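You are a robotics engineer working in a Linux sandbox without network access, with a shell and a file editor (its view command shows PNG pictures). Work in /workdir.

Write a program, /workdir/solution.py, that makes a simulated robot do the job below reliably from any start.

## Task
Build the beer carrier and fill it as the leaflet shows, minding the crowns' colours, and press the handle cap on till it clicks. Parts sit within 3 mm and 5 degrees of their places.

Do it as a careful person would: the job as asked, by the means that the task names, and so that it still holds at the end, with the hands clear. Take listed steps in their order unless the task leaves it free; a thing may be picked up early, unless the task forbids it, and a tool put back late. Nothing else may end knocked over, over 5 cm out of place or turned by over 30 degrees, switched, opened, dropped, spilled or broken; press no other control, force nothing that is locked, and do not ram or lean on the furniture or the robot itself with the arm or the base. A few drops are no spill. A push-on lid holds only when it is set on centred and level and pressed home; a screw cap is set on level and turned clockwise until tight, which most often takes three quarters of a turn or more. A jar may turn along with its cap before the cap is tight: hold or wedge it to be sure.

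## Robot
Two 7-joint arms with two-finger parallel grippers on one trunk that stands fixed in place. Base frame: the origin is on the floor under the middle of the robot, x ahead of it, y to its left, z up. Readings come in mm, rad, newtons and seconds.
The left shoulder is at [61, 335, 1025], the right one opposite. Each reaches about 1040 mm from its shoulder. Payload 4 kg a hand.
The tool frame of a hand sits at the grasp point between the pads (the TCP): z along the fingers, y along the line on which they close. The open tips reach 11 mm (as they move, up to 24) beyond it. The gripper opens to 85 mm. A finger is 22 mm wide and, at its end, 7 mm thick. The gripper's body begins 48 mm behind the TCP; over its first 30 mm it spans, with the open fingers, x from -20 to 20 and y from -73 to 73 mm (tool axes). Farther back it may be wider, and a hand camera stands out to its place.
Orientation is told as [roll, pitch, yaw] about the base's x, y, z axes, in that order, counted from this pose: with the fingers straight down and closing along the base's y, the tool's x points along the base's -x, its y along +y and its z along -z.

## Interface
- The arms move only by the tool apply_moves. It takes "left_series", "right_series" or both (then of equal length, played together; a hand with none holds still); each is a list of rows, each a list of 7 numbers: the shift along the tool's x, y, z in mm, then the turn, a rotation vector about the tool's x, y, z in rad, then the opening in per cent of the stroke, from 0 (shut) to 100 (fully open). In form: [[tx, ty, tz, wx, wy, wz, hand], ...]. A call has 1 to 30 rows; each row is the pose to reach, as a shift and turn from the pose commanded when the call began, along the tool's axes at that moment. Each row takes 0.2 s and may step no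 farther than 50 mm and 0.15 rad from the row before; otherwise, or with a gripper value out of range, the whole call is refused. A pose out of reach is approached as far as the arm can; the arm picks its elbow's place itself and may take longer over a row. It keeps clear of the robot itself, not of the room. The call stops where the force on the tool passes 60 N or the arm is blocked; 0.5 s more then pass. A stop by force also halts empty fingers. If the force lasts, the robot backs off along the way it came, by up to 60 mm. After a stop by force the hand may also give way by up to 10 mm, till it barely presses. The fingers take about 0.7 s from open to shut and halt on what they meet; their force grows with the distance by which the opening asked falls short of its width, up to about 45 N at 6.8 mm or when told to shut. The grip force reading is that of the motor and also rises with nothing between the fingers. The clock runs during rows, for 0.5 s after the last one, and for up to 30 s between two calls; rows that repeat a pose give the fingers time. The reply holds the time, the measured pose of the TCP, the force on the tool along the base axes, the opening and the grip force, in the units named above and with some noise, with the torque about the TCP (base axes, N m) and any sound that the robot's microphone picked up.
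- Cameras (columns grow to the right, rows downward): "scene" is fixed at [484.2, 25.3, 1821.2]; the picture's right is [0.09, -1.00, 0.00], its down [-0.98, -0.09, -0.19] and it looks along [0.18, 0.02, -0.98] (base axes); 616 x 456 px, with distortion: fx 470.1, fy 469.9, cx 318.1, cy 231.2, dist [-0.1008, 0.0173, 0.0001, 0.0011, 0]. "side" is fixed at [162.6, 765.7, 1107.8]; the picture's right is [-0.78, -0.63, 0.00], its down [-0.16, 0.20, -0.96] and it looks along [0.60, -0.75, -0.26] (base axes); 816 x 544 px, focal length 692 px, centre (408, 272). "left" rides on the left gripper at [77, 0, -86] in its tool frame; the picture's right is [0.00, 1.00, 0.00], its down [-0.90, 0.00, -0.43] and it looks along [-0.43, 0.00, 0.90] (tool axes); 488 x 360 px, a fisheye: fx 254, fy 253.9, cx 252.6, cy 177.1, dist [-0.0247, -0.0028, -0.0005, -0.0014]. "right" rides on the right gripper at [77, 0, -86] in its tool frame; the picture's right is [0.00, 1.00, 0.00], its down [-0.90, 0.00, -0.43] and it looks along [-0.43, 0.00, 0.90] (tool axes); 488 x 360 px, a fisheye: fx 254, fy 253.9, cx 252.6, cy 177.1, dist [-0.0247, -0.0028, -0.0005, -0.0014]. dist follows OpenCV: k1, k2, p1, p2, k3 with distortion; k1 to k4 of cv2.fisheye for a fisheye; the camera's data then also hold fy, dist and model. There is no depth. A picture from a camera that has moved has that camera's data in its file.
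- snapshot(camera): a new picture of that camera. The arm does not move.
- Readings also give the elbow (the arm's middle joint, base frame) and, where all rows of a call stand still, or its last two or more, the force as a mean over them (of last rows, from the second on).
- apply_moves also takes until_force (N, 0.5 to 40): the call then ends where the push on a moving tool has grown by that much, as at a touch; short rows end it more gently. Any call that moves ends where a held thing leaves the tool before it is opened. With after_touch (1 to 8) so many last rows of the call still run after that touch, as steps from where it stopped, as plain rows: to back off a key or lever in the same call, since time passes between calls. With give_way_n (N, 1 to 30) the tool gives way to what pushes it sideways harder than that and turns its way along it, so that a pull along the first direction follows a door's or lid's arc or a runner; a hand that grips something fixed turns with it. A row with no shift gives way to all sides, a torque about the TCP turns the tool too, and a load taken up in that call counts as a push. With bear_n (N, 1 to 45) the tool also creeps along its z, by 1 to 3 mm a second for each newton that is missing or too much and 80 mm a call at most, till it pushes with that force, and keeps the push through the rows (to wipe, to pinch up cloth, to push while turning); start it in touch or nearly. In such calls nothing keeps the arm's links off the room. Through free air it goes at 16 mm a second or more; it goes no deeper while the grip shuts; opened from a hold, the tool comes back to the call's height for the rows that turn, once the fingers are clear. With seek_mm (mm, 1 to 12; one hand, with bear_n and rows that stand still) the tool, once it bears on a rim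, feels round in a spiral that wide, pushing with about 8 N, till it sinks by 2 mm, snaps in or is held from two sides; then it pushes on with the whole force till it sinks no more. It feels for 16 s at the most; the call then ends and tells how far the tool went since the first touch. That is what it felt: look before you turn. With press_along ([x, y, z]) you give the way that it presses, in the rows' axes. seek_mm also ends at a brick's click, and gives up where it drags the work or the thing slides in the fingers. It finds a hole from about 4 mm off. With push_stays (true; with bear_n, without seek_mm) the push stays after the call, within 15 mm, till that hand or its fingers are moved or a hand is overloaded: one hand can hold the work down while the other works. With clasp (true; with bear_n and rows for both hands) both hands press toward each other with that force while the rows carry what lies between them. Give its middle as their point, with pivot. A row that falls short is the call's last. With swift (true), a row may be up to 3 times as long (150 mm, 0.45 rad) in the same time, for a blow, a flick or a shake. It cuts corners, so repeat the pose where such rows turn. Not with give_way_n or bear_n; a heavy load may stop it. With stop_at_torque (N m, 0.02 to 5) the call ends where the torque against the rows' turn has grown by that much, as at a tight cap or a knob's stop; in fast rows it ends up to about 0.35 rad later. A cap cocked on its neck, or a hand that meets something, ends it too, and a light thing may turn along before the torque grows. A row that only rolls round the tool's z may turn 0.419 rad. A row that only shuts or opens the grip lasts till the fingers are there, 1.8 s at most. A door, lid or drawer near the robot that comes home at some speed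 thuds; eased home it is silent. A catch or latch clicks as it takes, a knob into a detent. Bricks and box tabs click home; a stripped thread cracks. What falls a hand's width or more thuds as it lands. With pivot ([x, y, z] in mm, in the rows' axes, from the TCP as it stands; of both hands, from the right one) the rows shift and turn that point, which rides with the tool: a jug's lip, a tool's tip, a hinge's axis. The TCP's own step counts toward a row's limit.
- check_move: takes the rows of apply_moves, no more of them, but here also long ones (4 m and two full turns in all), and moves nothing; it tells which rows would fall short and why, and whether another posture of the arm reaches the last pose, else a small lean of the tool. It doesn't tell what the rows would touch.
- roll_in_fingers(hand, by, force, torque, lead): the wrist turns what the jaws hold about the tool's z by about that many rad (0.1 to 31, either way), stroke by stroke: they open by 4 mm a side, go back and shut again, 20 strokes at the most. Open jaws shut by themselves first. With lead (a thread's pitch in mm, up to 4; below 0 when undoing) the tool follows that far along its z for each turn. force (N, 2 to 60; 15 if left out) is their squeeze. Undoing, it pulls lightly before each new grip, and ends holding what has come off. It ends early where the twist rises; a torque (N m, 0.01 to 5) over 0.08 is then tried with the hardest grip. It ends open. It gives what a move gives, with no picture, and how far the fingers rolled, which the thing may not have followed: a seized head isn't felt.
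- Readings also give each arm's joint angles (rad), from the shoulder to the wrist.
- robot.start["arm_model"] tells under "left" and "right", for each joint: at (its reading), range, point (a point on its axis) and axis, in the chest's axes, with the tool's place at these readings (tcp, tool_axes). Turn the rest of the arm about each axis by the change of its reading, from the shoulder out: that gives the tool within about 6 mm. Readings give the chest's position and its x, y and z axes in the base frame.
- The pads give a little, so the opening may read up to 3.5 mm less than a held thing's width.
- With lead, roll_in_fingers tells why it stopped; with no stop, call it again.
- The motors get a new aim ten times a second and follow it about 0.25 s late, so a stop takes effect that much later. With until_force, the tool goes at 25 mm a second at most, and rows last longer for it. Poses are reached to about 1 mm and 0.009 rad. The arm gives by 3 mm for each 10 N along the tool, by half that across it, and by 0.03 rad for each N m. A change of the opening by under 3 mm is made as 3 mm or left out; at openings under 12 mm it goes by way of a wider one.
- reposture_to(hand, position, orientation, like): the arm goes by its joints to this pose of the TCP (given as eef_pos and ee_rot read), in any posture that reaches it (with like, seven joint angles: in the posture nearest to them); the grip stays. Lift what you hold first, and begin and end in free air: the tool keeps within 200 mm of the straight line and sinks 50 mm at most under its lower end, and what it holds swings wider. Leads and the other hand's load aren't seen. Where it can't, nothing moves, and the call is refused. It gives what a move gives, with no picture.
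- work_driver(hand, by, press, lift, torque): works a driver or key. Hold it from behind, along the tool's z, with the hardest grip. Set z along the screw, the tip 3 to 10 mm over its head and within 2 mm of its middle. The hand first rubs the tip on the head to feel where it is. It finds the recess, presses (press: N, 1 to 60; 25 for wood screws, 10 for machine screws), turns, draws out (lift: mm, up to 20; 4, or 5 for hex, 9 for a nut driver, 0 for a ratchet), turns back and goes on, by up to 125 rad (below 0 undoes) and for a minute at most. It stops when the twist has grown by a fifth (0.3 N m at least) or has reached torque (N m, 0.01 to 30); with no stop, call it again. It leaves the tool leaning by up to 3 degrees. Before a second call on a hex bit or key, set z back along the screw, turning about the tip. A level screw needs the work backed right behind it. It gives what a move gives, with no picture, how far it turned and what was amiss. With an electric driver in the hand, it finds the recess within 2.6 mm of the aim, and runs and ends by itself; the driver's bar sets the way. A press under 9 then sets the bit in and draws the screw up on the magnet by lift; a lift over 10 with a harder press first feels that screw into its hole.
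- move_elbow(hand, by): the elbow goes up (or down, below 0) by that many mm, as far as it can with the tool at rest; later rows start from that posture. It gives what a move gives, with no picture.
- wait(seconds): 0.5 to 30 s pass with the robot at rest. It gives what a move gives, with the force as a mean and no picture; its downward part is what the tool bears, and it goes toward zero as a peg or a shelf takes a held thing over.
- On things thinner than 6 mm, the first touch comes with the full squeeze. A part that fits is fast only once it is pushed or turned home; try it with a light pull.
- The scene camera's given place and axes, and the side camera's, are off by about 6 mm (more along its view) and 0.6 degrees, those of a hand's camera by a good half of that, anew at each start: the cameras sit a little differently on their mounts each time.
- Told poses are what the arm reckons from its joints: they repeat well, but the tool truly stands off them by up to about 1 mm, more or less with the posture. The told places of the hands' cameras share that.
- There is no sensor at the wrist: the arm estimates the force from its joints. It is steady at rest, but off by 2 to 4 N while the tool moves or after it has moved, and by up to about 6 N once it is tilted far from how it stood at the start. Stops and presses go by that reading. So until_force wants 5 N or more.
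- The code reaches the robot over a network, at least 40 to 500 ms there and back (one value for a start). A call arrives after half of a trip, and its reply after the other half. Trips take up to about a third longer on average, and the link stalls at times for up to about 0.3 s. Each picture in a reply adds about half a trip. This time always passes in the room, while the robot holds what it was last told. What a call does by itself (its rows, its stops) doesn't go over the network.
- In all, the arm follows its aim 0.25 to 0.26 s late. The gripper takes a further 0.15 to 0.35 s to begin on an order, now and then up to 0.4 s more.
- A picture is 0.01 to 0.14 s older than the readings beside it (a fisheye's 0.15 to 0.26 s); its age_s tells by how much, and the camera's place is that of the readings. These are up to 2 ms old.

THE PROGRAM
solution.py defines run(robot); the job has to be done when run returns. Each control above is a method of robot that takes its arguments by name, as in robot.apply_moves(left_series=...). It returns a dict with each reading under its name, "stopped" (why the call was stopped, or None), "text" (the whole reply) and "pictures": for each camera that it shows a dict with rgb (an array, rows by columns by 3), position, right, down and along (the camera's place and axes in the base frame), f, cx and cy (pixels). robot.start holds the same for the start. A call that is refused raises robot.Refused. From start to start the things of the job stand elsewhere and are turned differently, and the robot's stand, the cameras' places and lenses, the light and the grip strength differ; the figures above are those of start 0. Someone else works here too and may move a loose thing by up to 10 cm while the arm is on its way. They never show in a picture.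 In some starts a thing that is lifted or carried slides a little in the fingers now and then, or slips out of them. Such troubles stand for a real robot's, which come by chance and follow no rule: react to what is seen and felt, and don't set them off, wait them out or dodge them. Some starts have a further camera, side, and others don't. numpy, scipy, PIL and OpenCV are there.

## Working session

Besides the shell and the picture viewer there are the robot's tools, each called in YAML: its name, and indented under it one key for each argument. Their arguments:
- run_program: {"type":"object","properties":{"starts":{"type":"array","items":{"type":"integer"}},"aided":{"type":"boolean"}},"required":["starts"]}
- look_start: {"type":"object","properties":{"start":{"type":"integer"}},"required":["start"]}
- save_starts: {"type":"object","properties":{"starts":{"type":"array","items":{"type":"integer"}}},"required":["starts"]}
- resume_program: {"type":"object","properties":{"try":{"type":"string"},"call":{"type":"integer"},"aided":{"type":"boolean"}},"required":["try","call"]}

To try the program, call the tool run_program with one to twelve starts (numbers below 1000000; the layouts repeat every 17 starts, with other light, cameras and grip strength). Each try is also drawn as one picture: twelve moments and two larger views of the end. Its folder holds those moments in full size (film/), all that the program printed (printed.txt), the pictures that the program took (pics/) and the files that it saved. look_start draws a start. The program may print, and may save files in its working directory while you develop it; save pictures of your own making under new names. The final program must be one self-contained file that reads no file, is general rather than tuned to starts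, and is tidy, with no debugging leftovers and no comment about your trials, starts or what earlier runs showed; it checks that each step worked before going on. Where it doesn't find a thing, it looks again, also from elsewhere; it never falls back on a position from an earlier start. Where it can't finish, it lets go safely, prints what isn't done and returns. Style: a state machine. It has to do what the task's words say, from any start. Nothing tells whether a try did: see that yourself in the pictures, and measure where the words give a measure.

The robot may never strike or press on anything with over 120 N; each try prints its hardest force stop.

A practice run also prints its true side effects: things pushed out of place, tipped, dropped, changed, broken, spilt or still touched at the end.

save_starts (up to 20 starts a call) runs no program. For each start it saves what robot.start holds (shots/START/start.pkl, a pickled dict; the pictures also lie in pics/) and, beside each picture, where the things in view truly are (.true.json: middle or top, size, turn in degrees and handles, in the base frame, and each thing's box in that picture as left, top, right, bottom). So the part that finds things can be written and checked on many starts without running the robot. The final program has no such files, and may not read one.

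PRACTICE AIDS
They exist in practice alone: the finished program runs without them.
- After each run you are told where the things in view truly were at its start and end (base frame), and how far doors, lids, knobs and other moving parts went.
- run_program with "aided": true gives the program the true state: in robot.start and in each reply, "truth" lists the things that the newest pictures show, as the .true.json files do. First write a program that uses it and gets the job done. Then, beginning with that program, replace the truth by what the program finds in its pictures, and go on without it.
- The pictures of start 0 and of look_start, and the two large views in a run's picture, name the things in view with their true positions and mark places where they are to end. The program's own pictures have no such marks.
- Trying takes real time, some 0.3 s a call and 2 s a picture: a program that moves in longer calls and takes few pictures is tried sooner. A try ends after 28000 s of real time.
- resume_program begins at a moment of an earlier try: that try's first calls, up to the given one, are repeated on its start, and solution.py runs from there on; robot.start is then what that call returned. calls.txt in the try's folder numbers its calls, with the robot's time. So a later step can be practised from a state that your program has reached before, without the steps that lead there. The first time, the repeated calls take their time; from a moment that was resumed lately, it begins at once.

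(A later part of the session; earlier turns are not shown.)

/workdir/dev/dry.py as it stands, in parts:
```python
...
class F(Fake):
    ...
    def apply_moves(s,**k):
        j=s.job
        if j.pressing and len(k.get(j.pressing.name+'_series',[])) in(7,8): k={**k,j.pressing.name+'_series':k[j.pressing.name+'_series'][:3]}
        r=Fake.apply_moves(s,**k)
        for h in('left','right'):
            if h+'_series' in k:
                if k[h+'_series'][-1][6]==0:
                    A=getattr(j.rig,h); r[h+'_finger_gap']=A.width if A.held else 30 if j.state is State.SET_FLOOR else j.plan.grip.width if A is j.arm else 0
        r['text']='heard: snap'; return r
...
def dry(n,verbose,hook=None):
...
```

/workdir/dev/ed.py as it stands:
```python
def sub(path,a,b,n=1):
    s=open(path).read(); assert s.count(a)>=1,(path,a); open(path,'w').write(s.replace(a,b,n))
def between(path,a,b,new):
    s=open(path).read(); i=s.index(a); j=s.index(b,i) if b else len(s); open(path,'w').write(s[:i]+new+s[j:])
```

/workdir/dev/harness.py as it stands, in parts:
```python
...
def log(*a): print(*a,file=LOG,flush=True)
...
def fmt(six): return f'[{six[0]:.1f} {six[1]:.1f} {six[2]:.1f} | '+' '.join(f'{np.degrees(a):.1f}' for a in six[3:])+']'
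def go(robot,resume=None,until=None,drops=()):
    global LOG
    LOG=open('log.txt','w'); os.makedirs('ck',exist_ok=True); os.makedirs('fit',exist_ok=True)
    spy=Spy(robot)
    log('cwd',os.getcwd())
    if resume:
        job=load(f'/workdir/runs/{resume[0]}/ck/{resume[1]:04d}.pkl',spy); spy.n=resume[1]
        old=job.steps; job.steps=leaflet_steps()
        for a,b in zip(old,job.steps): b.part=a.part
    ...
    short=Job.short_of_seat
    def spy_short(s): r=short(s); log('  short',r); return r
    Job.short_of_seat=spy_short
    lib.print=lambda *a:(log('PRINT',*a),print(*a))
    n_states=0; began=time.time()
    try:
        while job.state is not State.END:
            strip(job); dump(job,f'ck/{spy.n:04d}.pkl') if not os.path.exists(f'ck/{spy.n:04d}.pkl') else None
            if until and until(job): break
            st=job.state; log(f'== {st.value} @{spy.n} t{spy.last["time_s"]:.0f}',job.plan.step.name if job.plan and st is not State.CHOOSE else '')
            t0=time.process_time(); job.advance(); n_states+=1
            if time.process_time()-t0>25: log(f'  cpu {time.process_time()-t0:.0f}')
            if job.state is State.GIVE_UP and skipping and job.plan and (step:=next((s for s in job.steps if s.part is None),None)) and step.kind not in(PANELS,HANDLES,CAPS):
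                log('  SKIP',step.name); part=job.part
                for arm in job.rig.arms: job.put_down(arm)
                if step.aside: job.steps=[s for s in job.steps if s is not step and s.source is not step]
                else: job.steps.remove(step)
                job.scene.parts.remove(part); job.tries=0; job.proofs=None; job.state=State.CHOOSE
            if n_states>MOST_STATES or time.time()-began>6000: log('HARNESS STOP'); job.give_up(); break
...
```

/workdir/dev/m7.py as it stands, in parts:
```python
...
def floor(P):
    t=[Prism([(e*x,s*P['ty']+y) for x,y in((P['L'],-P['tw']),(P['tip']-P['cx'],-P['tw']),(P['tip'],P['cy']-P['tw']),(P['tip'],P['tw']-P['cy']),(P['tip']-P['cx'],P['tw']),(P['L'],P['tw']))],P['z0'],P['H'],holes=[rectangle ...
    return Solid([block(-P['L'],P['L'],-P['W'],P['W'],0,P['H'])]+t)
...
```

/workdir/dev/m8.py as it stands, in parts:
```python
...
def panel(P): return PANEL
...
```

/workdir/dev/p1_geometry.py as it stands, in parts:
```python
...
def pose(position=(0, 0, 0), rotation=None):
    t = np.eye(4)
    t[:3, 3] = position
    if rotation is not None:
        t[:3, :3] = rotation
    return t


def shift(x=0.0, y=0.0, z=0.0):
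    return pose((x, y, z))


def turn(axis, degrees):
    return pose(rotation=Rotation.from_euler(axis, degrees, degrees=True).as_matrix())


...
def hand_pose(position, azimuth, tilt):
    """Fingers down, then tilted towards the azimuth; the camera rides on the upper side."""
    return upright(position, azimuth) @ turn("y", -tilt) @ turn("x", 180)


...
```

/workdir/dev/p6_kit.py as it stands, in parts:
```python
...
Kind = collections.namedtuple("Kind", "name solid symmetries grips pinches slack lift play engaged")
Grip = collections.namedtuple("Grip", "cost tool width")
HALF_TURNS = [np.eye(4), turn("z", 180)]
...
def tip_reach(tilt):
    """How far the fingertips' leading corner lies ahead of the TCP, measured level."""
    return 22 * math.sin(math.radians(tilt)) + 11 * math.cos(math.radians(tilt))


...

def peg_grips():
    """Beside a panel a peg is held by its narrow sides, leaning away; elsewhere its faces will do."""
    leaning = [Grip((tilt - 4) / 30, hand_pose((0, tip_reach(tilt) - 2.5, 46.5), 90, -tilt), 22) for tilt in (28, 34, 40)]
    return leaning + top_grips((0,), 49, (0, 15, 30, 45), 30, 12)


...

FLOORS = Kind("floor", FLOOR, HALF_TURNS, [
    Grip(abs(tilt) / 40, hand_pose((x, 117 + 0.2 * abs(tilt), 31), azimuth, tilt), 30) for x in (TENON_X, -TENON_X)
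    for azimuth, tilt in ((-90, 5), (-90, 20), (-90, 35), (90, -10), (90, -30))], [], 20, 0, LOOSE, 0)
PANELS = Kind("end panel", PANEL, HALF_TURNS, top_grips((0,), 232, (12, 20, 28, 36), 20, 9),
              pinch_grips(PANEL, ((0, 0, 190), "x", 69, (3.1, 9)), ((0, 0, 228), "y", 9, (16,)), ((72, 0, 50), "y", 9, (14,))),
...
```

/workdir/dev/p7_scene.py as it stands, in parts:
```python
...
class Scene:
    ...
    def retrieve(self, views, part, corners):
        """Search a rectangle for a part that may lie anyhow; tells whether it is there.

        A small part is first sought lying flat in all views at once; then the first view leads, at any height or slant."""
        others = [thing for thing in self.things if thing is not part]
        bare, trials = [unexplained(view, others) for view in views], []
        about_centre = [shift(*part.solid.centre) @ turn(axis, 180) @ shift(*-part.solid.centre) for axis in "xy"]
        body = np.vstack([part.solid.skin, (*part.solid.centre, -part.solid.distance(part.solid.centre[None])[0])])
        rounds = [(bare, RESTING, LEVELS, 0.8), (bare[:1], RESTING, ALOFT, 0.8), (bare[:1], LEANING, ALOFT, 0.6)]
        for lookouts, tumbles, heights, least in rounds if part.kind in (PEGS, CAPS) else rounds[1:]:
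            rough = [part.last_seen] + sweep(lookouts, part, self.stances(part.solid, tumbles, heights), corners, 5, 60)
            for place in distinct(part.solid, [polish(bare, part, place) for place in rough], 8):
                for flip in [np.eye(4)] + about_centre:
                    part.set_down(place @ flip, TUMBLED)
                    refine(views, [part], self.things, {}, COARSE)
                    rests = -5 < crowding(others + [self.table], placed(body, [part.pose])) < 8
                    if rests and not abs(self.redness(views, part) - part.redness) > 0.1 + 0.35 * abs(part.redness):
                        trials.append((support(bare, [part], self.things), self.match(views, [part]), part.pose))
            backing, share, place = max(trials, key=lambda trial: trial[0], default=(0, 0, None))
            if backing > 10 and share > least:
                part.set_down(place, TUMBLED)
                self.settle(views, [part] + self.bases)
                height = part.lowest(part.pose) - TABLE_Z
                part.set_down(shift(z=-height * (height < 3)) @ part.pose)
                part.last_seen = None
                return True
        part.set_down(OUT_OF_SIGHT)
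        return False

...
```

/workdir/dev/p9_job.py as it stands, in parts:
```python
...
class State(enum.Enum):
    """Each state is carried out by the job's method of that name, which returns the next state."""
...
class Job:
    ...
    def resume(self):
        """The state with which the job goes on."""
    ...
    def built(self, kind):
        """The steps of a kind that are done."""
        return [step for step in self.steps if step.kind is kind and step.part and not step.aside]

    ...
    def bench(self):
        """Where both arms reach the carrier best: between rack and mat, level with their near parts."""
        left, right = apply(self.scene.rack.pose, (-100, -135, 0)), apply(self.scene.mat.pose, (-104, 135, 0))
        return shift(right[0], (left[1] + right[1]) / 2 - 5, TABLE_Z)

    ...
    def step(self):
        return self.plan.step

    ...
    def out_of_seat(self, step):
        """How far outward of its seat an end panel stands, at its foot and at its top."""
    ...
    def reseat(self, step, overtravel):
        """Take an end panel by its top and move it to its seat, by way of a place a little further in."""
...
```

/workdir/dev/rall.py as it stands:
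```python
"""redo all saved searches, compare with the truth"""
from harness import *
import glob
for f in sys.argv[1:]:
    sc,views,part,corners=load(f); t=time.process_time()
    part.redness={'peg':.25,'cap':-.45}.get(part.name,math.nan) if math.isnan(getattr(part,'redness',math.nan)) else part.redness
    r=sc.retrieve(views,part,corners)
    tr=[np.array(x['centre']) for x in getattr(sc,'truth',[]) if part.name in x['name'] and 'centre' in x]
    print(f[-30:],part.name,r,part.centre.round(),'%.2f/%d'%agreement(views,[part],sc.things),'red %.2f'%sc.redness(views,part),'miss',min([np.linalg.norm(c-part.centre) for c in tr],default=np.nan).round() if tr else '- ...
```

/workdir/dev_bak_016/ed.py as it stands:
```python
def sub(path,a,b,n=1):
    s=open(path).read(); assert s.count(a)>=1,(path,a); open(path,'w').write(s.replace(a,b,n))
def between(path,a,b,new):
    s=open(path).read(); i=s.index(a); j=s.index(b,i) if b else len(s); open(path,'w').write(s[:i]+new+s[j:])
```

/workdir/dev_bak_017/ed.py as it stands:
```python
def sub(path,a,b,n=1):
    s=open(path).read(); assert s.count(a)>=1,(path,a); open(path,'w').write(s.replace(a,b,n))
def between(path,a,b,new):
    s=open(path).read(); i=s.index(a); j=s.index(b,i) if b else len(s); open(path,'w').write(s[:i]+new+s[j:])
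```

View /workdir/v/a.png

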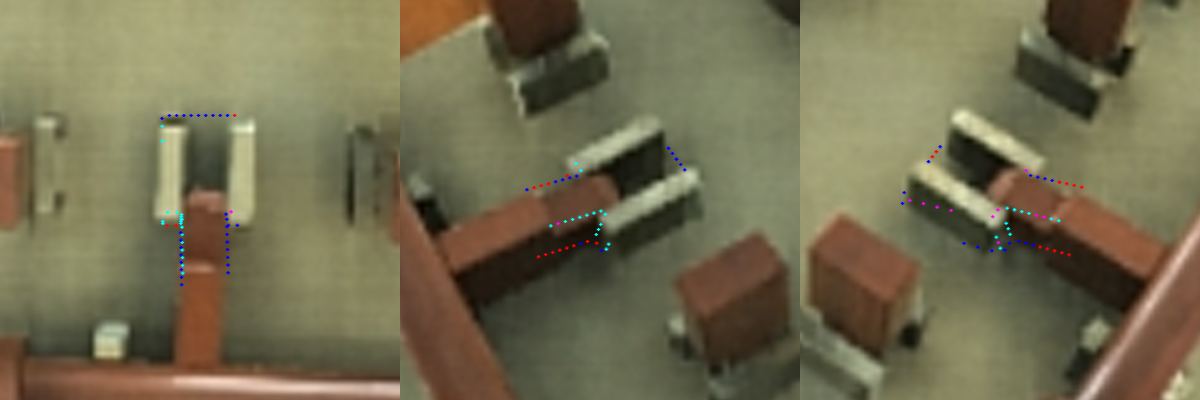

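```bash
cd /workdir/dev; sed -i 's/rounds = \[(bare, RESTING, LEVELS, 0.8)/rounds = [(bare, RESTING, LEVELS, 0.92)/' p7_scene.py; cat /tmp/ra.txt /tmp/rb.txt; pkill -f rall.py; R=/workdir/runs; (OMP_NUM_THREADS=1 python rall.py $R/014_start30/fit/R0100_23.pkl $R/014_start31/fit/R0297_43.pkl /tmp/r107_278.pkl > /tmp/ra.txt 2>&1 &) ; OMP_NUM_THREADS=1 python rall.py $R/014_start30/fit/R0080_18.pkl $R/014_start31/fit/R0311_47.pkl /tmp/r107_294.pkl; sleep 60; cat /tmp/ra.txt
```

```text
/tmp/r107_294.pkl peg True [713. 161. 747.] 0.92/119 red 0.21 miss - cpu 25
s/014_start30/fit/R0080_18.pkl peg True [ 623. -217.  757.] 0.81/126 red 0.17 miss 15.0 cpu 80
/tmp/r107_278.pkl peg True [712. 160. 751.] 0.81/128 red 0.21 miss - cpu 25
/tmp/r107_308.pkl peg False [    0.     0. -2976.] 0.00/0 red 0.09 miss - cpu 77
s/014_start30/fit/R0100_23.pkl peg True [ 628. -217.  756.] 0.69/83 red 0.16 miss 20.0 cpu 27
s/014_start30/fit/R0080_18.pkl peg True [ 623. -217.  757.] 0.81/126 red 0.17 miss 15.0 cpu 86
s/014_start31/fit/R0311_47.pkl peg True [ 635. -174.  772.] 0.89/107 red 0.21 miss 2.0 cpu 45
/tmp/r107_294.pkl peg True [713. 161. 747.] 0.92/119 red 0.21 miss - cpu 27
s/014_start30/fit/R0100_23.pkl peg True [ 606. -217.  760.] 0.98/98 red 0.21 miss 2.0 cpu 44
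s/014_start31/fit/R0297_43.pkl peg True [ 501. -356.  773.] 0.67/45 red 0.44 miss 226.0 cpu 85
/tmp/r107_278.pkl peg True [712. 160. 751.] 0.81/128 red 0.21 miss - cpu 43
```

```bash
cd /workdir/dev; python - <<'E'
from ed import *
sub('harness.py',"def go(robot,resume=None,until=None,drops=()):","def go(robot,resume=None,until=None,drops=(),hook=None):")
sub('harness.py',"            if until and until(job): break\n","            if until and until(job): break\n            if hook: hook(job)\n")
sub('dry.py',"30 if j.state is State.SET_FLOOR else","30 if j.state is State.SET_FLOOR else 9 if j.state is State.TRUE_UP else")
E
cat > hooks.py <<'E'
"""disturbances for practice"""
from harness import *
import harness
def benches(*shifts):
    todo=list(shifts)
    def hook(job):
        if job.state is State.CHOOSE and len(job.built(PANELS))==2 and todo and not job.built(PEGS):
            s=todo.pop(0); job.bench=lambda:Job.bench(job)@s; job.drags_left=6; job.state=job.resume(); harness.log('  INJECTED BENCH',s[:3,3])
    return hook
def lean(which,degrees):
    todo=[1]
    def hook(job):
        if job.state is State.CHOOSE and len(job.built(PEGS))==4 and todo:
            todo.pop(); step=job.built(PANELS)[which]; keep=step.way[-1]
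            step.way[-1]=keep@shift(z=20)@turn('x',degrees)@shift(z=-20); job.reseat(step,0); step.way[-1]=keep; harness.log('  INJECTED LEAN')
    return hook
def both(*hooks): return lambda job:[h(job) for h in hooks] and None
E
cat > dry3.py <<'E'
import dry,sys,os
from lib import *
import lib
for n in sys.argv[1:]:
    todo=[shift(y=12),shift(0,0),shift(-8,-11),shift(0,0)]
    def hook(j):
        if j.state is State.CHOOSE and len(j.built(PANELS))==2:
            if not todo: return True
            s=todo.pop(0); j.bench=lambda:Job.bench(j)@s; j.drags_left=6; j.state=j.resume(); seq=[(5,5),(0,0)]*2
            j.out_of_seat=lambda step:(Job.out_of_seat(j,step),seq.pop(0))[1]; print('bench',s[:3,3],j.state,j.scene.floor.pose[:3,3])
    dry.dry(int(n),False,hook)
E
OMP_NUM_THREADS=1 python dry3.py 3 9 > /tmp/d3.txt 2>&1 & OMP_NUM_THREADS=1 python dry.py q 15; wait; cat /tmp/d3.txt | cut -c1-250
```

```text
handle cap                 r part18 grip0 cost 1.6 m2.5 | fetch 3x 6s cpu0.3 carry 2x 5s cpu0.3 len 313 off 0 top 962 inspect 9x 21s cpu0.3
start 15 done 21 of 21 transit 791s cpu 76s calls 536
bench [ 0. 12.  0.] State.SET_FLOOR [599.44  20.99 740.  ]
set_floor: no tenon of the floor can be gripped
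bench [0. 0. 0.] State.CHOOSE [599.44  20.99 740.  ]
bench [ -8. -11.   0.] State.CHOOSE [599.44  20.99 740.  ]
bench [0. 0. 0.] State.CHOOSE [599.44  20.99 740.  ]
far left peg               l part8 grip0 cost 2.2 m2.5 | fetch 3x 6s cpu0.6 carry 2x 4s cpu0.3 len 203 off 0 top 882 align 6x 16s cpu2.8
start 3 done 7 of 21 transit 309s cpu 18s calls 213
bench [ 0. 12.  0.] State.SET_FLOOR [602.8   13.13 740.  ]
set_floor: no tenon of the floor can be gripped
bench [0. 0. 0.] State.CHOOSE [602.8   13.13 740.  ]
bench [ -8. -11.   0.] State.CHOOSE [602.8   13.13 740.  ]
bench [0. 0. 0.] State.CHOOSE [602.8   13.13 740.  ]
far left peg               l part8 grip0 cost 2.1 m2.5 | fetch 3x 6s cpu0.6 carry 2x 4s cpu0.3 len 203 off 0 top 882 align 10x 28s cpu2.1
start 9 done 7 of 21 transit 312s cpu 16s calls 213
```

```bash
cd /workdir/dev; python - <<'E'
from ed import *
between('p6_kit.py','FLOORS = Kind(','PANELS = Kind(','''FLOORS = Kind("floor", FLOOR, HALF_TURNS, tenon_grips(), [], 20, 0, LOOSE, 0)
''')
sub('p6_kit.py','def peg_grips():','''def tenon_grips():
    """Grips on the floor's tenons; those that lean far out also clear an end panel."""
    spots = [(117 + 0.2 * abs(tilt), azimuth, tilt) for azimuth, tilt in ((-90, 5), (-90, 20), (-90, 35), (90, -10), (90, -30))]
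    spots += [(PANEL_Y + 9 + tip_reach(tilt), -90, tilt) for tilt in (28, 36, 44)]
    return [Grip(abs(tilt) / 40 + (y - 117) / 20, hand_pose((x, y, 31), azimuth, tilt), 30)
            for x in (TENON_X, -TENON_X) for y, azimuth, tilt in spots]


def peg_grips():''')
E
OMP_NUM_THREADS=1 python dry3.py 3 9 > /tmp/d3.txt 2>&1 & OMP_NUM_THREADS=1 python dry3.py 15 1 | cut -c1-250; wait; cat /tmp/d3.txt | cut -c1-250
```

```text
bench [ 0. 12.  0.] State.SET_FLOOR [620.22  20.56 740.  ]
set_floor: no tenon of the floor can be gripped
bench [0. 0. 0.] State.CHOOSE [620.22  20.56 740.  ]
bench [ -8. -11.   0.] State.CHOOSE [620.22  20.56 740.  ]
bench [0. 0. 0.] State.CHOOSE [620.22  20.56 740.  ]
far left peg               l part8 grip0 cost 2.6 m2.5 | fetch 3x 6s cpu0.8 carry 2x 4s cpu0.2 len 204 off 0 top 882 align 11x 28s cpu1.7
start 15 done 7 of 21 transit 307s cpu 16s calls 211
bench [ 0. 12.  0.] State.SET_FLOOR [593.33  29.17 740.  ]
true_up: the right end panel is 5.0 mm out at its foot and 5.0 mm at its top
true_up: the left end panel is 5.0 mm out at its foot and 5.0 mm at its top
bench [0. 0. 0.] State.SET_FLOOR [593.33  41.17 740.  ]
true_up: the right end panel is 5.0 mm out at its foot and 5.0 mm at its top
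true_up: the left end panel is 5.0 mm out at its foot and 5.0 mm at its top
bench [ -8. -11.   0.] State.SET_FLOOR [593.33  29.17 740.  ]
true_up: the right end panel is 5.0 mm out at its foot and 5.0 mm at its top
true_up: the left end panel is 5.0 mm out at its foot and 5.0 mm at its top
bench [0. 0. 0.] State.SET_FLOOR [585.33  18.17 740.  ]
true_up: the right end panel is 5.0 mm out at its foot and 5.0 mm at its top
true_up: the left end panel is 5.0 mm out at its foot and 5.0 mm at its top
left end panel             l part0 grip1 cost 0.6 m2.5 | fetch 2x 5s cpu0.2 carry 3x 5s cpu0.6 len 436 off 0 top 1031 align 9x 22s cpu0.5 set_floor 3x 7s cpu0.8 true_up 31x 88s cpu2.4 set_floor 4x 12s cpu0.8 true_up 34x 99s cpu2.6 set_floor 4x 12s cp
start 1 done 4 of 21 transit 666s cpu 24s calls 392
bench [ 0. 12.  0.] State.SET_FLOOR [599.44  20.99 740.  ]
true_up: the right end panel is 5.0 mm out at its foot and 5.0 mm at its top
true_up: the left end panel is 5.0 mm out at its foot and 5.0 mm at its top
bench [0. 0. 0.] State.SET_FLOOR [599.44  32.99 740.  ]
true_up: the right end panel is 5.0 mm out at its foot and 5.0 mm at its top
true_up: the left end panel is 5.0 mm out at its foot and 5.0 mm at its top
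bench [ -8. -11.   0.] State.SET_FLOOR [599.44  20.99 740.  ]
true_up: the right end panel is 5.0 mm out at its foot and 5.0 mm at its top
true_up: the left end panel is 5.0 mm out at its foot and 5.0 mm at its top
bench [0. 0. 0.] State.SET_FLOOR [591.44   9.99 740.  ]
true_up: the right end panel is 5.0 mm out at its foot and 5.0 mm at its top
true_up: the left end panel is 5.0 mm out at its foot and 5.0 mm at its top
left end panel             l part0 grip1 cost 0.5 m2.5 | fetch 2x 4s cpu0.2 carry 3x 5s cpu0.5 len 431 off 0 top 1031 align 8x 20s cpu0.4 set_floor 4x 11s cpu0.8 true_up 28x 78s cpu1.8 set_floor 4x 11s cpu0.8 true_up 28x 79s cpu1.9 set_floor 4x 11s c
start 3 done 4 of 21 transit 583s cpu 20s calls 368
bench [ 0. 12.  0.] State.SET_FLOOR [602.8   13.13 740.  ]
true_up: the right end panel is 5.0 mm out at its foot and 5.0 mm at its top
true_up: the left end panel is 5.0 mm out at its foot and 5.0 mm at its top
bench [0. 0. 0.] State.SET_FLOOR [602.8   25.13 740.  ]
true_up: the right end panel is 5.0 mm out at its foot and 5.0 mm at its top
true_up: the left end panel is 5.0 mm out at its foot and 5.0 mm at its top
bench [ -8. -11.   0.] State.SET_FLOOR [602.8   13.13 740.  ]
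true_up: the right end panel is 5.0 mm out at its foot and 5.0 mm at its top
true_up: the left end panel is 5.0 mm out at its foot and 5.0 mm at its top
bench [0. 0. 0.] State.SET_FLOOR [594.8    2.13 740.  ]
true_up: the right end panel is 5.0 mm out at its foot and 5.0 mm at its top
true_up: the left end panel is 5.0 mm out at its foot and 5.0 mm at its top
left end panel             l part0 grip1 cost 0.5 m2.5 | fetch 2x 4s cpu0.2 carry 3x 5s cpu0.5 len 429 off 0 top 1031 align 7x 18s cpu0.4 set_floor 4x 11s cpu0.8 true_up 28x 78s cpu1.9 set_floor 4x 11s cpu0.8 true_up 27x 73s cpu1.6 set_floor 4x 11s c
start 9 done 4 of 21 transit 574s cpu 19s calls 367
```

```bash
cd /workdir; cp -r dev dev_bak_024; cat > solution.py <<'E'
import sys,os; sys.path.insert(0,'/workdir/dev')
import harness
from hooks import *
def run(robot):
    n=int(os.getcwd().split('start')[-1].split('_')[0])
    hook={113:benches(shift(y=11),shift()),114:benches(shift(-6,-10),shift()),115:lean(1,3.5),116:lean(0,-3.5),117:lean(1,-3.5)}.get(n)
    harness.go(robot,hook=hook)
E
```

```text
(no output)
```

run_program:
  starts: [101,107,111,113,114,115,116,117,118,119]
  aided: true

```text
start 101: the program ran to its end; ended at 1869 s after 863 calls; force stops 0; side effects: none; picture: runs/024_start101/film.png
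truly, at the start (base frame, mm): carrier floor middle [692.0, 20.0, 752.0], turned -89.0 degrees; end panel middle [677.0, 437.0, 872.0], turned -2.0 degrees; end panel middle [676.0, 395.0, 872.0], turned -2.0 degrees; side rail middle [675.0, 353.0, 779.0], turned -2.0 degrees; side rail middle [674.0, 314.0, 779.0], turned -2.0 degrees; long divider middle [673.0, 275.0, 779.0], turned -2.0 degrees; cross divider middle [671.0, 236.0, 779.0], turned -2.0 degrees; cross divider middle [670.0, 197.0, 779.0], turned -2.0 degrees; locking peg middle [640.0, -174.0, 772.0], turned -88.0 degrees; locking peg middle [643.0, -226.0, 772.0], turned -88.0 degrees; locking peg middle [645.0, -278.0, 772.0], turned -88.0 degrees; locking peg middle [647.0, -330.0, 772.0], turned -88.0 degrees; stout beer bottle middle [729.0, -185.0, 834.0], turned -138.0 degrees; pale beer bottle middle [733.0, -275.0, 834.0], turned -113.0 degrees; amber beer bottle middle [736.0, -365.0, 834.0], turned -88.0 degrees; pale beer bottle middle [817.0, -182.0, 834.0], turned -63.0 degrees
truly, at the end (base frame, mm): carrier floor middle [605.0, 12.0, 752.0], turned -91.0 degrees; end panel middle [607.0, 113.0, 863.0], turned -1.0 degrees; end panel middle [604.0, -90.0, 863.0], turned -1.0 degrees; side rail middle [673.0, 11.0, 810.0], turned 89.0 degrees; side rail middle [539.0, 13.0, 810.0], turned -91.0 degrees; long divider middle [606.0, 12.0, 810.0], turned -91.0 degrees; cross divider middle [607.0, 45.0, 810.0], turned -1.0 degrees; cross divider middle [605.0, -21.0, 810.0], turned -1.0 degrees; locking peg middle [640.0, -102.0, 768.0], turned -91.0 degrees; locking peg middle [643.0, 124.0, 768.0], turned -90.0 degrees; locking peg middle [568.0, -101.0, 768.0], turned -91.0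 degrees; locking peg middle [571.0, 125.0, 768.0], turned -91.0 degrees; stout beer bottle middle [639.0, 11.0, 849.0], turned -97.0 degrees; pale beer bottle middle [639.0, 77.0, 849.0], turned -36.0 degrees; amber beer bottle middle [638.0, -55.0, 849.0], turned -68.0 degrees; pale beer bottle middle [571.0, -53.0, 849.0], turned -106.0 degrees
carry: the right arm can't get there
carry: the side rail slipped out of the left hand
check: the far side rail is 23.2 mm short of its seat
check: the far side rail is 23.2 mm short of its seat
thread: the handle does not go through
done 21 of 21

start 107: the program ran to its end; ended at 1677 s after 714 calls; force stops 0; side effects: none; picture: runs/024_start107/film.png
truly, at the start (base frame, mm): carrier floor middle [654.0, 27.0, 752.0], turned -88.0 degrees; end panel middle [676.0, 455.0, 872.0], turned 8.0 degrees; end panel middle [682.0, 414.0, 872.0], turned 8.0 degrees; side rail middle [689.0, 372.0, 779.0], turned 8.0 degrees; side rail middle [694.0, 334.0, 779.0], turned 8.0 degrees; long divider middle [700.0, 295.0, 779.0], turned 8.0 degrees; cross divider middle [706.0, 256.0, 779.0], turned 8.0 degrees; cross divider middle [712.0, 218.0, 779.0], turned 8.0 degrees; locking peg middle [632.0, -170.0, 772.0], turned -90.0 degrees; locking peg middle [632.0, -222.0, 772.0], turned -90.0 degrees; locking peg middle [632.0, -274.0, 772.0], turned -90.0 degrees; locking peg middle [632.0, -326.0, 772.0], turned -90.0 degrees; stout beer bottle middle [720.0, -185.0, 834.0], turned -140.0 degrees; pale beer bottle middle [720.0, -275.0, 834.0], turned -115.0 degrees; amber beer bottle middle [720.0, -365.0, 834.0], turned -90.0 degrees; pale beer bottle middle [808.0, -185.0, 834.0], turned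 -65.0 degrees
truly, at the end (base frame, mm): carrier floor middle [595.0, 23.0, 752.0], turned -90.0 degrees; end panel middle [594.0, 124.0, 864.0], turned 0.0 degrees; end panel middle [596.0, -79.0, 863.0], turned 0.0 degrees; side rail middle [662.0, 24.0, 810.0], turned -90.0 degrees; side rail middle [528.0, 23.0, 810.0], turned -90.0 degrees; long divider middle [595.0, 24.0, 810.0], turned -90.0 degrees; cross divider middle [595.0, 56.0, 810.0], turned 0.0 degrees; cross divider middle [595.0, -10.0, 810.0], turned 0.0 degrees; locking peg middle [559.0, -91.0, 768.0], turned -89.0 degrees; locking peg middle [631.0, 136.0, 768.0], turned -91.0 degrees; locking peg middle [631.0, -90.0, 768.0], turned -89.0 degrees; locking peg middle [558.0, 136.0, 768.0], turned -90.0 degrees; stout beer bottle middle [629.0, 25.0, 849.0], turned -98.0 degrees; pale beer bottle middle [628.0, 90.0, 849.0], turned -33.0 degrees; amber beer bottle middle [630.0, -42.0, 849.0], turned -74.0 degrees; pale beer bottle middle [562.0, -44.0, 849.0], turned -104.0 degrees
done 21 of 21

start 111: the program ran to its end; ended at 1451 s after 713 calls; force stops 0; side effects: none; picture: runs/024_start111/film.png
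truly, at the start (base frame, mm): carrier floor middle [640.0, 16.0, 752.0], turned -95.0 degrees; end panel middle [713.0, 440.0, 872.0], turned 2.0 degrees; end panel middle [715.0, 398.0, 872.0], turned 2.0 degrees; side rail middle [716.0, 356.0, 779.0], turned 2.0 degrees; side rail middle [717.0, 317.0, 779.0], turned 2.0 degrees; long divider middle [718.0, 278.0, 779.0], turned 2.0 degrees; cross divider middle [719.0, 239.0, 779.0], turned 2.0 degrees; cross divider middle [720.0, 200.0, 779.0], turned 2.0 degrees; locking peg middle [638.0, -175.0, 772.0], turned -89.0 degrees; locking peg middle [639.0, -227.0, 772.0], turned -89.0 degrees; locking peg middle [640.0, -279.0, 772.0], turned -89.0 degrees; locking peg middle [640.0, -331.0, 772.0], turned -89.0 degrees; stout beer bottle middle [726.0, -189.0, 834.0], turned -139.0 degrees; pale beer bottle middle [728.0, -279.0, 834.0], turned -114.0 degrees; amber beer bottle middle [729.0, -369.0, 834.0], turned -89.0 degrees; pale beer bottle middle [814.0, -187.0, 834.0], turned -64.0 degrees
truly, at the end (base frame, mm): carrier floor middle [602.0, 9.0, 752.0], turned -90.0 degrees; end panel middle [602.0, -92.0, 863.0], turned 0.0 degrees; end panel middle [602.0, 111.0, 863.0], turned 0.0 degrees; side rail middle [669.0, 10.0, 810.0], turned -90.0 degrees; side rail middle [535.0, 10.0, 810.0], turned -90.0 degrees; long divider middle [603.0, 11.0, 810.0], turned -90.0 degrees; cross divider middle [602.0, 43.0, 810.0], turned 0.0 degrees; cross divider middle [602.0, -23.0, 810.0], turned 0.0 degrees; locking peg middle [638.0, -104.0, 768.0], turned -90.0 degrees; locking peg middle [639.0, 123.0, 768.0], turned -91.0 degrees; locking peg middle [565.0, -104.0, 768.0], turned -90.0 degrees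; locking peg middle [567.0, 123.0, 768.0], turned -91.0 degrees; stout beer bottle middle [637.0, 9.0, 849.0], turned -98.0 degrees; pale beer bottle middle [637.0, 75.0, 849.0], turned -54.0 degrees; amber beer bottle middle [635.0, -56.0, 849.0], turned -51.0 degrees; pale beer bottle middle [567.0, -57.0, 849.0], turned -104.0 degrees
done 21 of 21

start 113: the program ran to its end; ended at 438 s after 218 calls; force stops 0; side effects: none; picture: runs/024_start113/film.png
truly, at the start (base frame, mm): carrier floor middle [677.0, 29.0, 752.0], turned -80.0 degrees; end panel middle [725.0, 445.0, 872.0], turned -2.0 degrees; end panel middle [723.0, 403.0, 872.0], turned -2.0 degrees; side rail middle [722.0, 361.0, 779.0], turned -2.0 degrees; side rail middle [721.0, 322.0, 779.0], turned -2.0 degrees; long divider middle [719.0, 283.0, 779.0], turned -2.0 degrees; cross divider middle [718.0, 244.0, 779.0], turned -2.0 degrees; cross divider middle [717.0, 205.0, 779.0], turned -2.0 degrees; locking peg middle [632.0, -170.0, 772.0], turned -90.0 degrees; locking peg middle [632.0, -222.0, 772.0], turned -90.0 degrees; locking peg middle [632.0, -274.0, 772.0], turned -90.0 degrees; locking peg middle [632.0, -326.0, 772.0], turned -90.0 degrees; stout beer bottle middle [720.0, -185.0, 834.0], turned -140.0 degrees; pale beer bottle middle [720.0, -275.0, 834.0], turned -115.0 degrees; amber beer bottle middle [720.0, -365.0, 834.0], turned -90.0 degrees; pale beer bottle middle [808.0, -185.0, 834.0], turned -65.0 degrees
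truly, at the end (base frame, mm): carrier floor middle [595.0, 32.0, 752.0], turned -90.0 degrees; end panel middle [595.0, 145.0, 863.0], turned 0.0 degrees; end panel middle [595.0, -78.0, 863.0], turned 0.0 degrees; side rail middle [722.0, 361.0, 779.0], turned -2.0 degrees; side rail middle [721.0, 322.0, 779.0], turned -2.0 degrees; long divider middle [719.0, 283.0, 779.0], turned -2.0 degrees; cross divider middle [718.0, 244.0, 779.0], turned -2.0 degrees; cross divider middle [717.0, 205.0, 779.0], turned -2.0 degrees; locking peg middle [632.0, -170.0, 772.0], turned -90.0 degrees; locking peg middle [743.0, 143.0, 764.0], turned -90.0 degrees; locking peg middle [632.0, -274.0, 772.0], turned -90.0 degrees; locking peg middle [760.0, 35.0, 764.0], turned -75.0 degrees; stout beer bottle middle [720.0, -185.0, 834.0], turned -140.0 degrees; pale beer bottle middle [720.0, -275.0, 834.0], turned -115.0 degrees; amber beer bottle middle [720.0, -365.0, 834.0], turned -90.0 degrees; pale beer bottle middle [808.0, -185.0, 834.0], turned -65.0 degrees
Traceback (most recent call last):
  File "/workdir/dev/harness.py", line 124, in go
    strip(job); dump(job,f'ck/{spy.n:04d}.pkl') if not os.path.exists(f'ck/{spy.n:04d}.pkl') else None
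                ~~~~^^^^^^^^^^^^^^^^^^^^^^^^^^^
  File "/workdir/dev/harness.py", line 50, in dump
    with open(path,'wb') as f: p=P(f); p.t=table(); p.dump(o)
                                                    ~~~~~~^^^
AttributeError: Can't get local object 'benches.<locals>.hook.<locals>.<lambda>'

done 4 of 21

start 114: the program ran to its end; ended at 437 s after 218 calls; force stops 0; side effects: none; picture: runs/024_start114/film.png
truly, at the start (base frame, mm): carrier floor middle [710.0, 26.0, 752.0], turned -92.0 degrees; end panel middle [697.0, 458.0, 872.0], turned 6.0 degrees; end panel middle [701.0, 416.0, 872.0], turned 6.0 degrees; side rail middle [705.0, 374.0, 779.0], turned 6.0 degrees; side rail middle [709.0, 335.0, 779.0], turned 6.0 degrees; long divider middle [713.0, 296.0, 779.0], turned 6.0 degrees; cross divider middle [716.0, 258.0, 779.0], turned 6.0 degrees; cross divider middle [720.0, 219.0, 779.0], turned 6.0 degrees; locking peg middle [616.0, -166.0, 772.0], turned -93.0 degrees; locking peg middle [613.0, -218.0, 772.0], turned -93.0 degrees; locking peg middle [611.0, -270.0, 772.0], turned -93.0 degrees; locking peg middle [608.0, -321.0, 772.0], turned -93.0 degrees; stout beer bottle middle [703.0, -186.0, 834.0], turned -143.0 degrees; pale beer bottle middle [698.0, -275.0, 834.0], turned -118.0 degrees; amber beer bottle middle [693.0, -365.0, 834.0], turned -93.0 degrees; pale beer bottle middle [791.0, -190.0, 834.0], turned -68.0 degrees
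truly, at the end (base frame, mm): carrier floor middle [577.0, 15.0, 752.0], turned -90.0 degrees; end panel middle [577.0, 111.0, 863.0], turned 1.0 degrees; end panel middle [577.0, -86.0, 863.0], turned 0.0 degrees; side rail middle [705.0, 374.0, 779.0], turned 6.0 degrees; side rail middle [709.0, 335.0, 779.0], turned 6.0 degrees; long divider middle [713.0, 296.0, 779.0], turned 6.0 degrees; cross divider middle [716.0, 258.0, 779.0], turned 6.0 degrees; cross divider middle [720.0, 219.0, 779.0], turned 6.0 degrees; locking peg middle [616.0, -166.0, 772.0], turned -93.0 degrees; locking peg middle [732.0, 145.0, 764.0], turned -90.0 degrees; locking peg middle [611.0, -269.0, 772.0], turned -93.0 degrees; locking peg middle [750.0, 40.0, 764.0], turned -75.0 degrees; stout beer bottle middle [703.0, -185.0, 834.0], turned -143.0 degrees; pale beer bottle middle [698.0, -275.0, 834.0], turned -118.0 degrees; amber beer bottle middle [693.0, -365.0, 834.0], turned -93.0 degrees; pale beer bottle middle [791.0, -190.0, 834.0], turned -68.0 degrees
Traceback (most recent call last):
  File "/workdir/dev/harness.py", line 124, in go
    strip(job); dump(job,f'ck/{spy.n:04d}.pkl') if not os.path.exists(f'ck/{spy.n:04d}.pkl') else None
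                ~~~~^^^^^^^^^^^^^^^^^^^^^^^^^^^
  File "/workdir/dev/harness.py", line 50, in dump
    with open(path,'wb') as f: p=P(f); p.t=table(); p.dump(o)
                                                    ~~~~~~^^^
AttributeError: Can't get local object 'benches.<locals>.hook.<locals>.<lambda>'

done 4 of 21

start 115: the program ran to its end; ended at 1554 s after 768 calls; force stops 0; side effects: none; picture: runs/024_start115/film.png
truly, at the start (base frame, mm): carrier floor middle [678.0, 24.0, 752.0], turned -95.0 degrees; end panel middle [729.0, 444.0, 872.0], turned 2.0 degrees; end panel middle [730.0, 402.0, 872.0], turned 2.0 degrees; side rail middle [732.0, 360.0, 779.0], turned 2.0 degrees; side rail middle [733.0, 321.0, 779.0], turned 2.0 degrees; long divider middle [735.0, 282.0, 779.0], turned 2.0 degrees; cross divider middle [736.0, 243.0, 779.0], turned 2.0 degrees; cross divider middle [738.0, 204.0, 779.0], turned 2.0 degrees; locking peg middle [639.0, -167.0, 772.0], turned -92.0 degrees; locking peg middle [637.0, -219.0, 772.0], turned -92.0 degrees; locking peg middle [636.0, -271.0, 772.0], turned -92.0 degrees; locking peg middle [634.0, -323.0, 772.0], turned -92.0 degrees; stout beer bottle middle [727.0, -186.0, 834.0], turned -142.0 degrees; pale beer bottle middle [723.0, -275.0, 834.0], turned -117.0 degrees; amber beer bottle middle [720.0, -365.0, 834.0], turned -92.0 degrees; pale beer bottle middle [815.0, -189.0, 834.0], turned -67.0 degrees
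truly, at the end (base frame, mm): carrier floor middle [605.0, 23.0, 752.0], turned -90.0 degrees; end panel middle [604.0, 125.0, 863.0], turned 1.0 degrees; end panel middle [605.0, -79.0, 863.0], turned 0.0 degrees; side rail middle [671.0, 23.0, 810.0], turned -89.0 degrees; side rail middle [537.0, 23.0, 810.0], turned -89.0 degrees; long divider middle [604.0, 23.0, 810.0], turned -89.0 degrees; cross divider middle [605.0, -10.0, 810.0], turned 0.0 degrees; cross divider middle [604.0, 56.0, 810.0], turned 0.0 degrees; locking peg middle [569.0, -91.0, 768.0], turned -90.0 degrees; locking peg middle [640.0, 136.0, 768.0], turned -89.0 degrees; locking peg middle [641.0, -90.0, 768.0], turned -90.0 degrees; locking peg middle [568.0, 136.0, 768.0], turned -89.0 degrees; stout beer bottle middle [638.0, 23.0, 849.0], turned -98.0 degrees; pale beer bottle middle [638.0, 89.0, 849.0], turned -52.0 degrees; amber beer bottle middle [639.0, -43.0, 849.0], turned -48.0 degrees; pale beer bottle middle [573.0, -44.0, 849.0], turned -105.0 degrees
check: the far side rail is 27.5 mm short of its seat
check: the far side rail is 28.3 mm short of its seat
true_up: the left end panel is 0.2 mm out at its foot and -11.7 mm at its top
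done 21 of 21

start 116: the program ran to its end; ended at 1637 s after 789 calls; force stops 0; side effects: none; picture: runs/024_start116/film.png
truly, at the start (base frame, mm): carrier floor middle [648.0, 17.0, 752.0], turned -86.0 degrees; end panel middle [706.0, 444.0, 872.0], turned -1.0 degrees; end panel middle [705.0, 402.0, 872.0], turned -1.0 degrees; side rail middle [704.0, 360.0, 779.0], turned -1.0 degrees; side rail middle [703.0, 321.0, 779.0], turned -1.0 degrees; long divider middle [702.0, 282.0, 779.0], turned -1.0 degrees; cross divider middle [701.0, 243.0, 779.0], turned -1.0 degrees; cross divider middle [700.0, 204.0, 779.0], turned -1.0 degrees; locking peg middle [638.0, -174.0, 772.0], turned -90.0 degrees; locking peg middle [638.0, -226.0, 772.0], turned -90.0 degrees; locking peg middle [638.0, -278.0, 772.0], turned -90.0 degrees; locking peg middle [638.0, -330.0, 772.0], turned -90.0 degrees; stout beer bottle middle [726.0, -189.0, 834.0], turned -140.0 degrees; pale beer bottle middle [726.0, -279.0, 834.0], turned -115.0 degrees; amber beer bottle middle [726.0, -369.0, 834.0], turned -90.0 degrees; pale beer bottle middle [814.0, -189.0, 834.0], turned -65.0 degrees
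truly, at the end (base frame, mm): carrier floor middle [605.0, 25.0, 752.0], turned -90.0 degrees; end panel middle [604.0, 127.0, 864.0], turned 0.0 degrees; end panel middle [605.0, -76.0, 863.0], turned 0.0 degrees; side rail middle [672.0, 26.0, 810.0], turned -90.0 degrees; side rail middle [538.0, 26.0, 810.0], turned -90.0 degrees; long divider middle [605.0, 26.0, 810.0], turned -90.0 degrees; cross divider middle [605.0, -7.0, 810.0], turned 0.0 degrees; cross divider middle [605.0, 59.0, 810.0], turned 0.0 degrees; locking peg middle [569.0, -88.0, 768.0], turned -90.0 degrees; locking peg middle [640.0, 139.0, 768.0], turned -90.0 degrees; locking peg middle [641.0, -88.0, 768.0], turned -90.0 degrees; locking peg middle [568.0, 139.0, 768.0], turned -90.0 degrees; stout beer bottle middle [638.0, 24.0, 849.0], turned -96.0 degrees; pale beer bottle middle [640.0, 91.0, 849.0], turned -52.0 degrees; amber beer bottle middle [639.0, -41.0, 849.0], turned -49.0 degrees; pale beer bottle middle [572.0, -41.0, 849.0], turned -103.0 degrees
lower: the peg does not go down into its seat
lower: the side rail does not go down into its seat
done 21 of 21

start 117: the program ran to its end; ended at 1514 s after 733 calls; force stops 0; side effects: none; picture: runs/024_start117/film.png
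truly, at the start (base frame, mm): carrier floor middle [680.0, 21.0, 752.0], turned -94.0 degrees; end panel middle [674.0, 437.0, 872.0], turned 2.0 degrees; end panel middle [676.0, 395.0, 872.0], turned 2.0 degrees; side rail middle [677.0, 353.0, 779.0], turned 2.0 degrees; side rail middle [678.0, 314.0, 779.0], turned 2.0 degrees; long divider middle [679.0, 275.0, 779.0], turned 2.0 degrees; cross divider middle [680.0, 236.0, 779.0], turned 2.0 degrees; cross divider middle [682.0, 197.0, 779.0], turned 2.0 degrees; locking peg middle [649.0, -166.0, 772.0], turned -93.0 degrees; locking peg middle [646.0, -218.0, 772.0], turned -93.0 degrees; locking peg middle [643.0, -270.0, 772.0], turned -93.0 degrees; locking peg middle [640.0, -321.0, 772.0], turned -93.0 degrees; stout beer bottle middle [736.0, -186.0, 834.0], turned -143.0 degrees; pale beer bottle middle [731.0, -276.0, 834.0], turned -118.0 degrees; amber beer bottle middle [726.0, -365.0, 834.0], turned -93.0 degrees; pale beer bottle middle [824.0, -191.0, 834.0], turned -68.0 degrees
truly, at the end (base frame, mm): carrier floor middle [617.0, 22.0, 752.0], turned -90.0 degrees; end panel middle [617.0, 121.0, 864.0], turned 0.0 degrees; end panel middle [617.0, -80.0, 863.0], turned 0.0 degrees; side rail middle [684.0, 21.0, 810.0], turned -90.0 degrees; side rail middle [550.0, 21.0, 810.0], turned -90.0 degrees; long divider middle [617.0, 21.0, 810.0], turned -90.0 degrees; cross divider middle [616.0, -12.0, 810.0], turned 0.0 degrees; cross divider middle [617.0, 55.0, 810.0], turned 0.0 degrees; locking peg middle [654.0, -91.0, 768.0], turned -90.0 degrees; locking peg middle [653.0, 136.0, 768.0], turned -90.0 degrees; locking peg middle [581.0, -91.0, 768.0], turned -90.0 degrees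; locking peg middle [581.0, 136.0, 768.0], turned -90.0 degrees; stout beer bottle middle [652.0, 23.0, 849.0], turned -103.0 degrees; pale beer bottle middle [652.0, 89.0, 849.0], turned -50.0 degrees; amber beer bottle middle [652.0, -43.0, 849.0], turned -51.0 degrees; pale beer bottle middle [583.0, -44.0, 849.0], turned -102.0 degrees
fetch: the mat is not where it was
fetch: the cap is not where it was
carry: the right arm can't get there
carry: the right arm can't get there
carry: the right arm can't get there
carry: the right arm can't get there
carry: the right arm can't get there
carry: the right arm can't get there
carry: the right arm can't get there
carry: the right arm can't get there
Not done: handle cap
done 20 of 21

start 118: the program ran to its end; ended at 1709 s after 707 calls; force stops 0; side effects: none; picture: runs/024_start118/film.png
truly, at the start (base frame, mm): carrier floor middle [692.0, 20.0, 752.0], turned -89.0 degrees; end panel middle [677.0, 437.0, 872.0], turned -2.0 degrees; end panel middle [676.0, 395.0, 872.0], turned -2.0 degrees; side rail middle [675.0, 353.0, 779.0], turned -2.0 degrees; side rail middle [674.0, 314.0, 779.0], turned -2.0 degrees; long divider middle [673.0, 275.0, 779.0], turned -2.0 degrees; cross divider middle [671.0, 236.0, 779.0], turned -2.0 degrees; cross divider middle [670.0, 197.0, 779.0], turned -2.0 degrees; locking peg middle [640.0, -174.0, 772.0], turned -88.0 degrees; locking peg middle [643.0, -226.0, 772.0], turned -88.0 degrees; locking peg middle [645.0, -278.0, 772.0], turned -88.0 degrees; locking peg middle [647.0, -330.0, 772.0], turned -88.0 degrees; stout beer bottle middle [729.0, -185.0, 834.0], turned -138.0 degrees; pale beer bottle middle [733.0, -275.0,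 834.0], turned -113.0 degrees; amber beer bottle middle [736.0, -365.0, 834.0], turned -88.0 degrees; pale beer bottle middle [817.0, -182.0, 834.0], turned -63.0 degrees
truly, at the end (base frame, mm): carrier floor middle [604.0, 14.0, 752.0], turned -90.0 degrees; end panel middle [604.0, 116.0, 863.0], turned 0.0 degrees; end panel middle [605.0, -87.0, 863.0], turned 0.0 degrees; side rail middle [671.0, 15.0, 810.0], turned -90.0 degrees; side rail middle [537.0, 14.0, 810.0], turned -90.0 degrees; long divider middle [605.0, 15.0, 810.0], turned -89.0 degrees; cross divider middle [604.0, 48.0, 810.0], turned 0.0 degrees; cross divider middle [605.0, -19.0, 810.0], turned 0.0 degrees; locking peg middle [569.0, -99.0, 768.0], turned -90.0 degrees; locking peg middle [640.0, 127.0, 768.0], turned -90.0 degrees; locking peg middle [640.0, -99.0, 768.0], turned -89.0 degrees; locking peg middle [568.0, 127.0, 768.0], turned -91.0 degrees; stout beer bottle middle [638.0, 14.0, 849.0], turned -100.0 degrees; pale beer bottle middle [638.0, 80.0, 849.0], turned -52.0 degrees; amber beer bottle middle [639.0, -52.0, 849.0], turned -48.0 degrees; pale beer bottle middle [571.0, -52.0, 849.0], turned -105.0 degrees
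done 21 of 21

start 119: the program ran to its end; ended at 1567 s after 711 calls; force stops 0; side effects: none; picture: runs/024_start119/film.png
truly, at the start (base frame, mm): carrier floor middle [673.0, 41.0, 752.0], turned -99.0 degrees; end panel middle [700.0, 459.0, 872.0], turned 3.0 degrees; end panel middle [702.0, 417.0, 872.0], turned 3.0 degrees; side rail middle [703.0, 375.0, 779.0], turned 3.0 degrees; side rail middle [705.0, 336.0, 779.0], turned 3.0 degrees; long divider middle [707.0, 297.0, 779.0], turned 3.0 degrees; cross divider middle [709.0, 258.0, 779.0], turned 3.0 degrees; cross divider middle [710.0, 219.0, 779.0], turned 3.0 degrees; locking peg middle [633.0, -166.0, 772.0], turned -94.0 degrees; locking peg middle [630.0, -218.0, 772.0], turned -94.0 degrees; locking peg middle [627.0, -270.0, 772.0], turned -94.0 degrees; locking peg middle [623.0, -322.0, 772.0], turned -94.0 degrees; stout beer bottle middle [720.0, -187.0, 834.0], turned -144.0 degrees; pale beer bottle middle [714.0, -277.0, 834.0], turned -119.0 degrees; amber beer bottle middle [708.0, -366.0, 834.0], turned -94.0 degrees; pale beer bottle middle [808.0, -193.0, 834.0], turned -69.0 degrees
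truly, at the end (base frame, mm): carrier floor middle [601.0, 30.0, 752.0], turned -90.0 degrees; end panel middle [601.0, 132.0, 863.0], turned 0.0 degrees; end panel middle [601.0, -72.0, 863.0], turned 0.0 degrees; side rail middle [534.0, 30.0, 810.0], turned -90.0 degrees; side rail middle [668.0, 30.0, 810.0], turned -90.0 degrees; long divider middle [602.0, 30.0, 810.0], turned -90.0 degrees; cross divider middle [601.0, 63.0, 810.0], turned 0.0 degrees; cross divider middle [602.0, -3.0, 810.0], turned 0.0 degrees; locking peg middle [565.0, -84.0, 768.0], turned -89.0 degrees; locking peg middle [637.0, 143.0, 768.0], turned -90.0 degrees; locking peg middle [637.0, -83.0, 768.0], turned -90.0 degrees; locking peg middle [565.0, 143.0, 768.0], turned -91.0 degrees; stout beer bottle middle [636.0, 31.0, 849.0], turned -99.0 degrees; pale beer bottle middle [635.0, 96.0, 849.0], turned -54.0 degrees; amber beer bottle middle [635.0, -37.0, 849.0], turned -51.0 degrees; pale beer bottle middle [568.0, -36.0, 849.0], turned -103.0 degrees
carry: the right arm can't get there
done 21 of 21
```

```bash
cd /workdir/runs/024_start117; awk '/== check.*handle/{p=1} p' log.txt | cut -c1-230 | grep -vE "^  #.*repos" | tail -62; grep -h mounts ../024_*/log.txt | cut -c1-140
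```

```text
  mounts [3.0 -5.0 -4.9 | -0.3 -0.1 -0.2][-2.6 -0.7 -2. ] [2.1 2.7 -4.9 | 0.2 -0.2 0.5][2.6 0.6 1.9] floor [603.9   14.13 740.13] rpy [-0.08
  mounts [-0.0 -0.4 -8.0 | -0.2 -0.0 0.1][-1.3  0.3 -0.7] [-0.2 5.6 -1.9 | -0.0 0.1 0.3][ 1.4 -0.3 -0.1] floor [593.21  22.55 740.11] rpy [-
  mounts [-1.4 -1.8 -2.5 | 0.1 0.4 0.0][-1.1  0.4 -1.5] [-1.5 0.6 -0.2 | -0.2 -0.1 -0.1][ 1.2 -0.4 -0.2] floor [601.5    9.99 740.14] rpy [-
  mounts [-0.2 -1.1 -9.5 | -0.0 -0.0 -0.2][ 0.6 -1.8 -0.8] [7.1 -0.3 -0.2 | -0.1 0.3 -0.2][-0.5  1.7 -0.2] floor [594.18  21.66 740.19] rpy 
  mounts [-5.9 5.4 -4.4 | -0.3 -0.1 0.1][-1.3 -1.1 -1.1] [0.3 2.2 -4.3 | -0.3 0.3 -0.1][1.3 1.1 0.5] floor [583.91  24.67 740.01] rpy [-0.  
  mounts [-0.5 -0.4 0.0 | 0.3 0.1 0.3][ 0.6 -1.4 -0.5] [1.2 0.1 -1.6 | -0.3 -0.1 0.3][-0.5  1.3 -0.4] floor [604.35  21.64 740.08] rpy [-0.0
  mounts [-1.5 3.2 -0.8 | -0.2 0.1 0.2][ 0.2  1.6 -1.3] [-3.8 -0.5 -1.0 | -0.3 0.2 -0.0][-0.1 -1.6 -0.5] floor [604.33  23.81 740.28] rpy [0
  mounts [-3.9 1.7 3.4 | 0.0 0.0 0.3][ 0.7 -0.7 -0.9] [1.8 -2.5 2.7 | 0.3 -0.1 -0.3][-0.6  0.6 -0.8] floor [616.68  21.53 740.13] rpy [ 0.01
  mounts [-3.5 -2.1 -4.9 | -0.2 0.1 0.1][ 0.4  0.8 -1.1] [-1.6 -1.1 1.4 | -0.1 0.3 -0.1][-0.4 -0.8 -0.4] floor [604.21  13.88 740.18] rpy [-
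  mounts [2.9 0.6 -6.6 | -0.0 0.2 0.3][-0.6  1.1 -1.1] [-2.6 -0.6 0.4 | -0.3 -0.1 -0.4][ 0.7 -1.1  0.1] floor [600.36  31.45 740.12] rpy [0.
```

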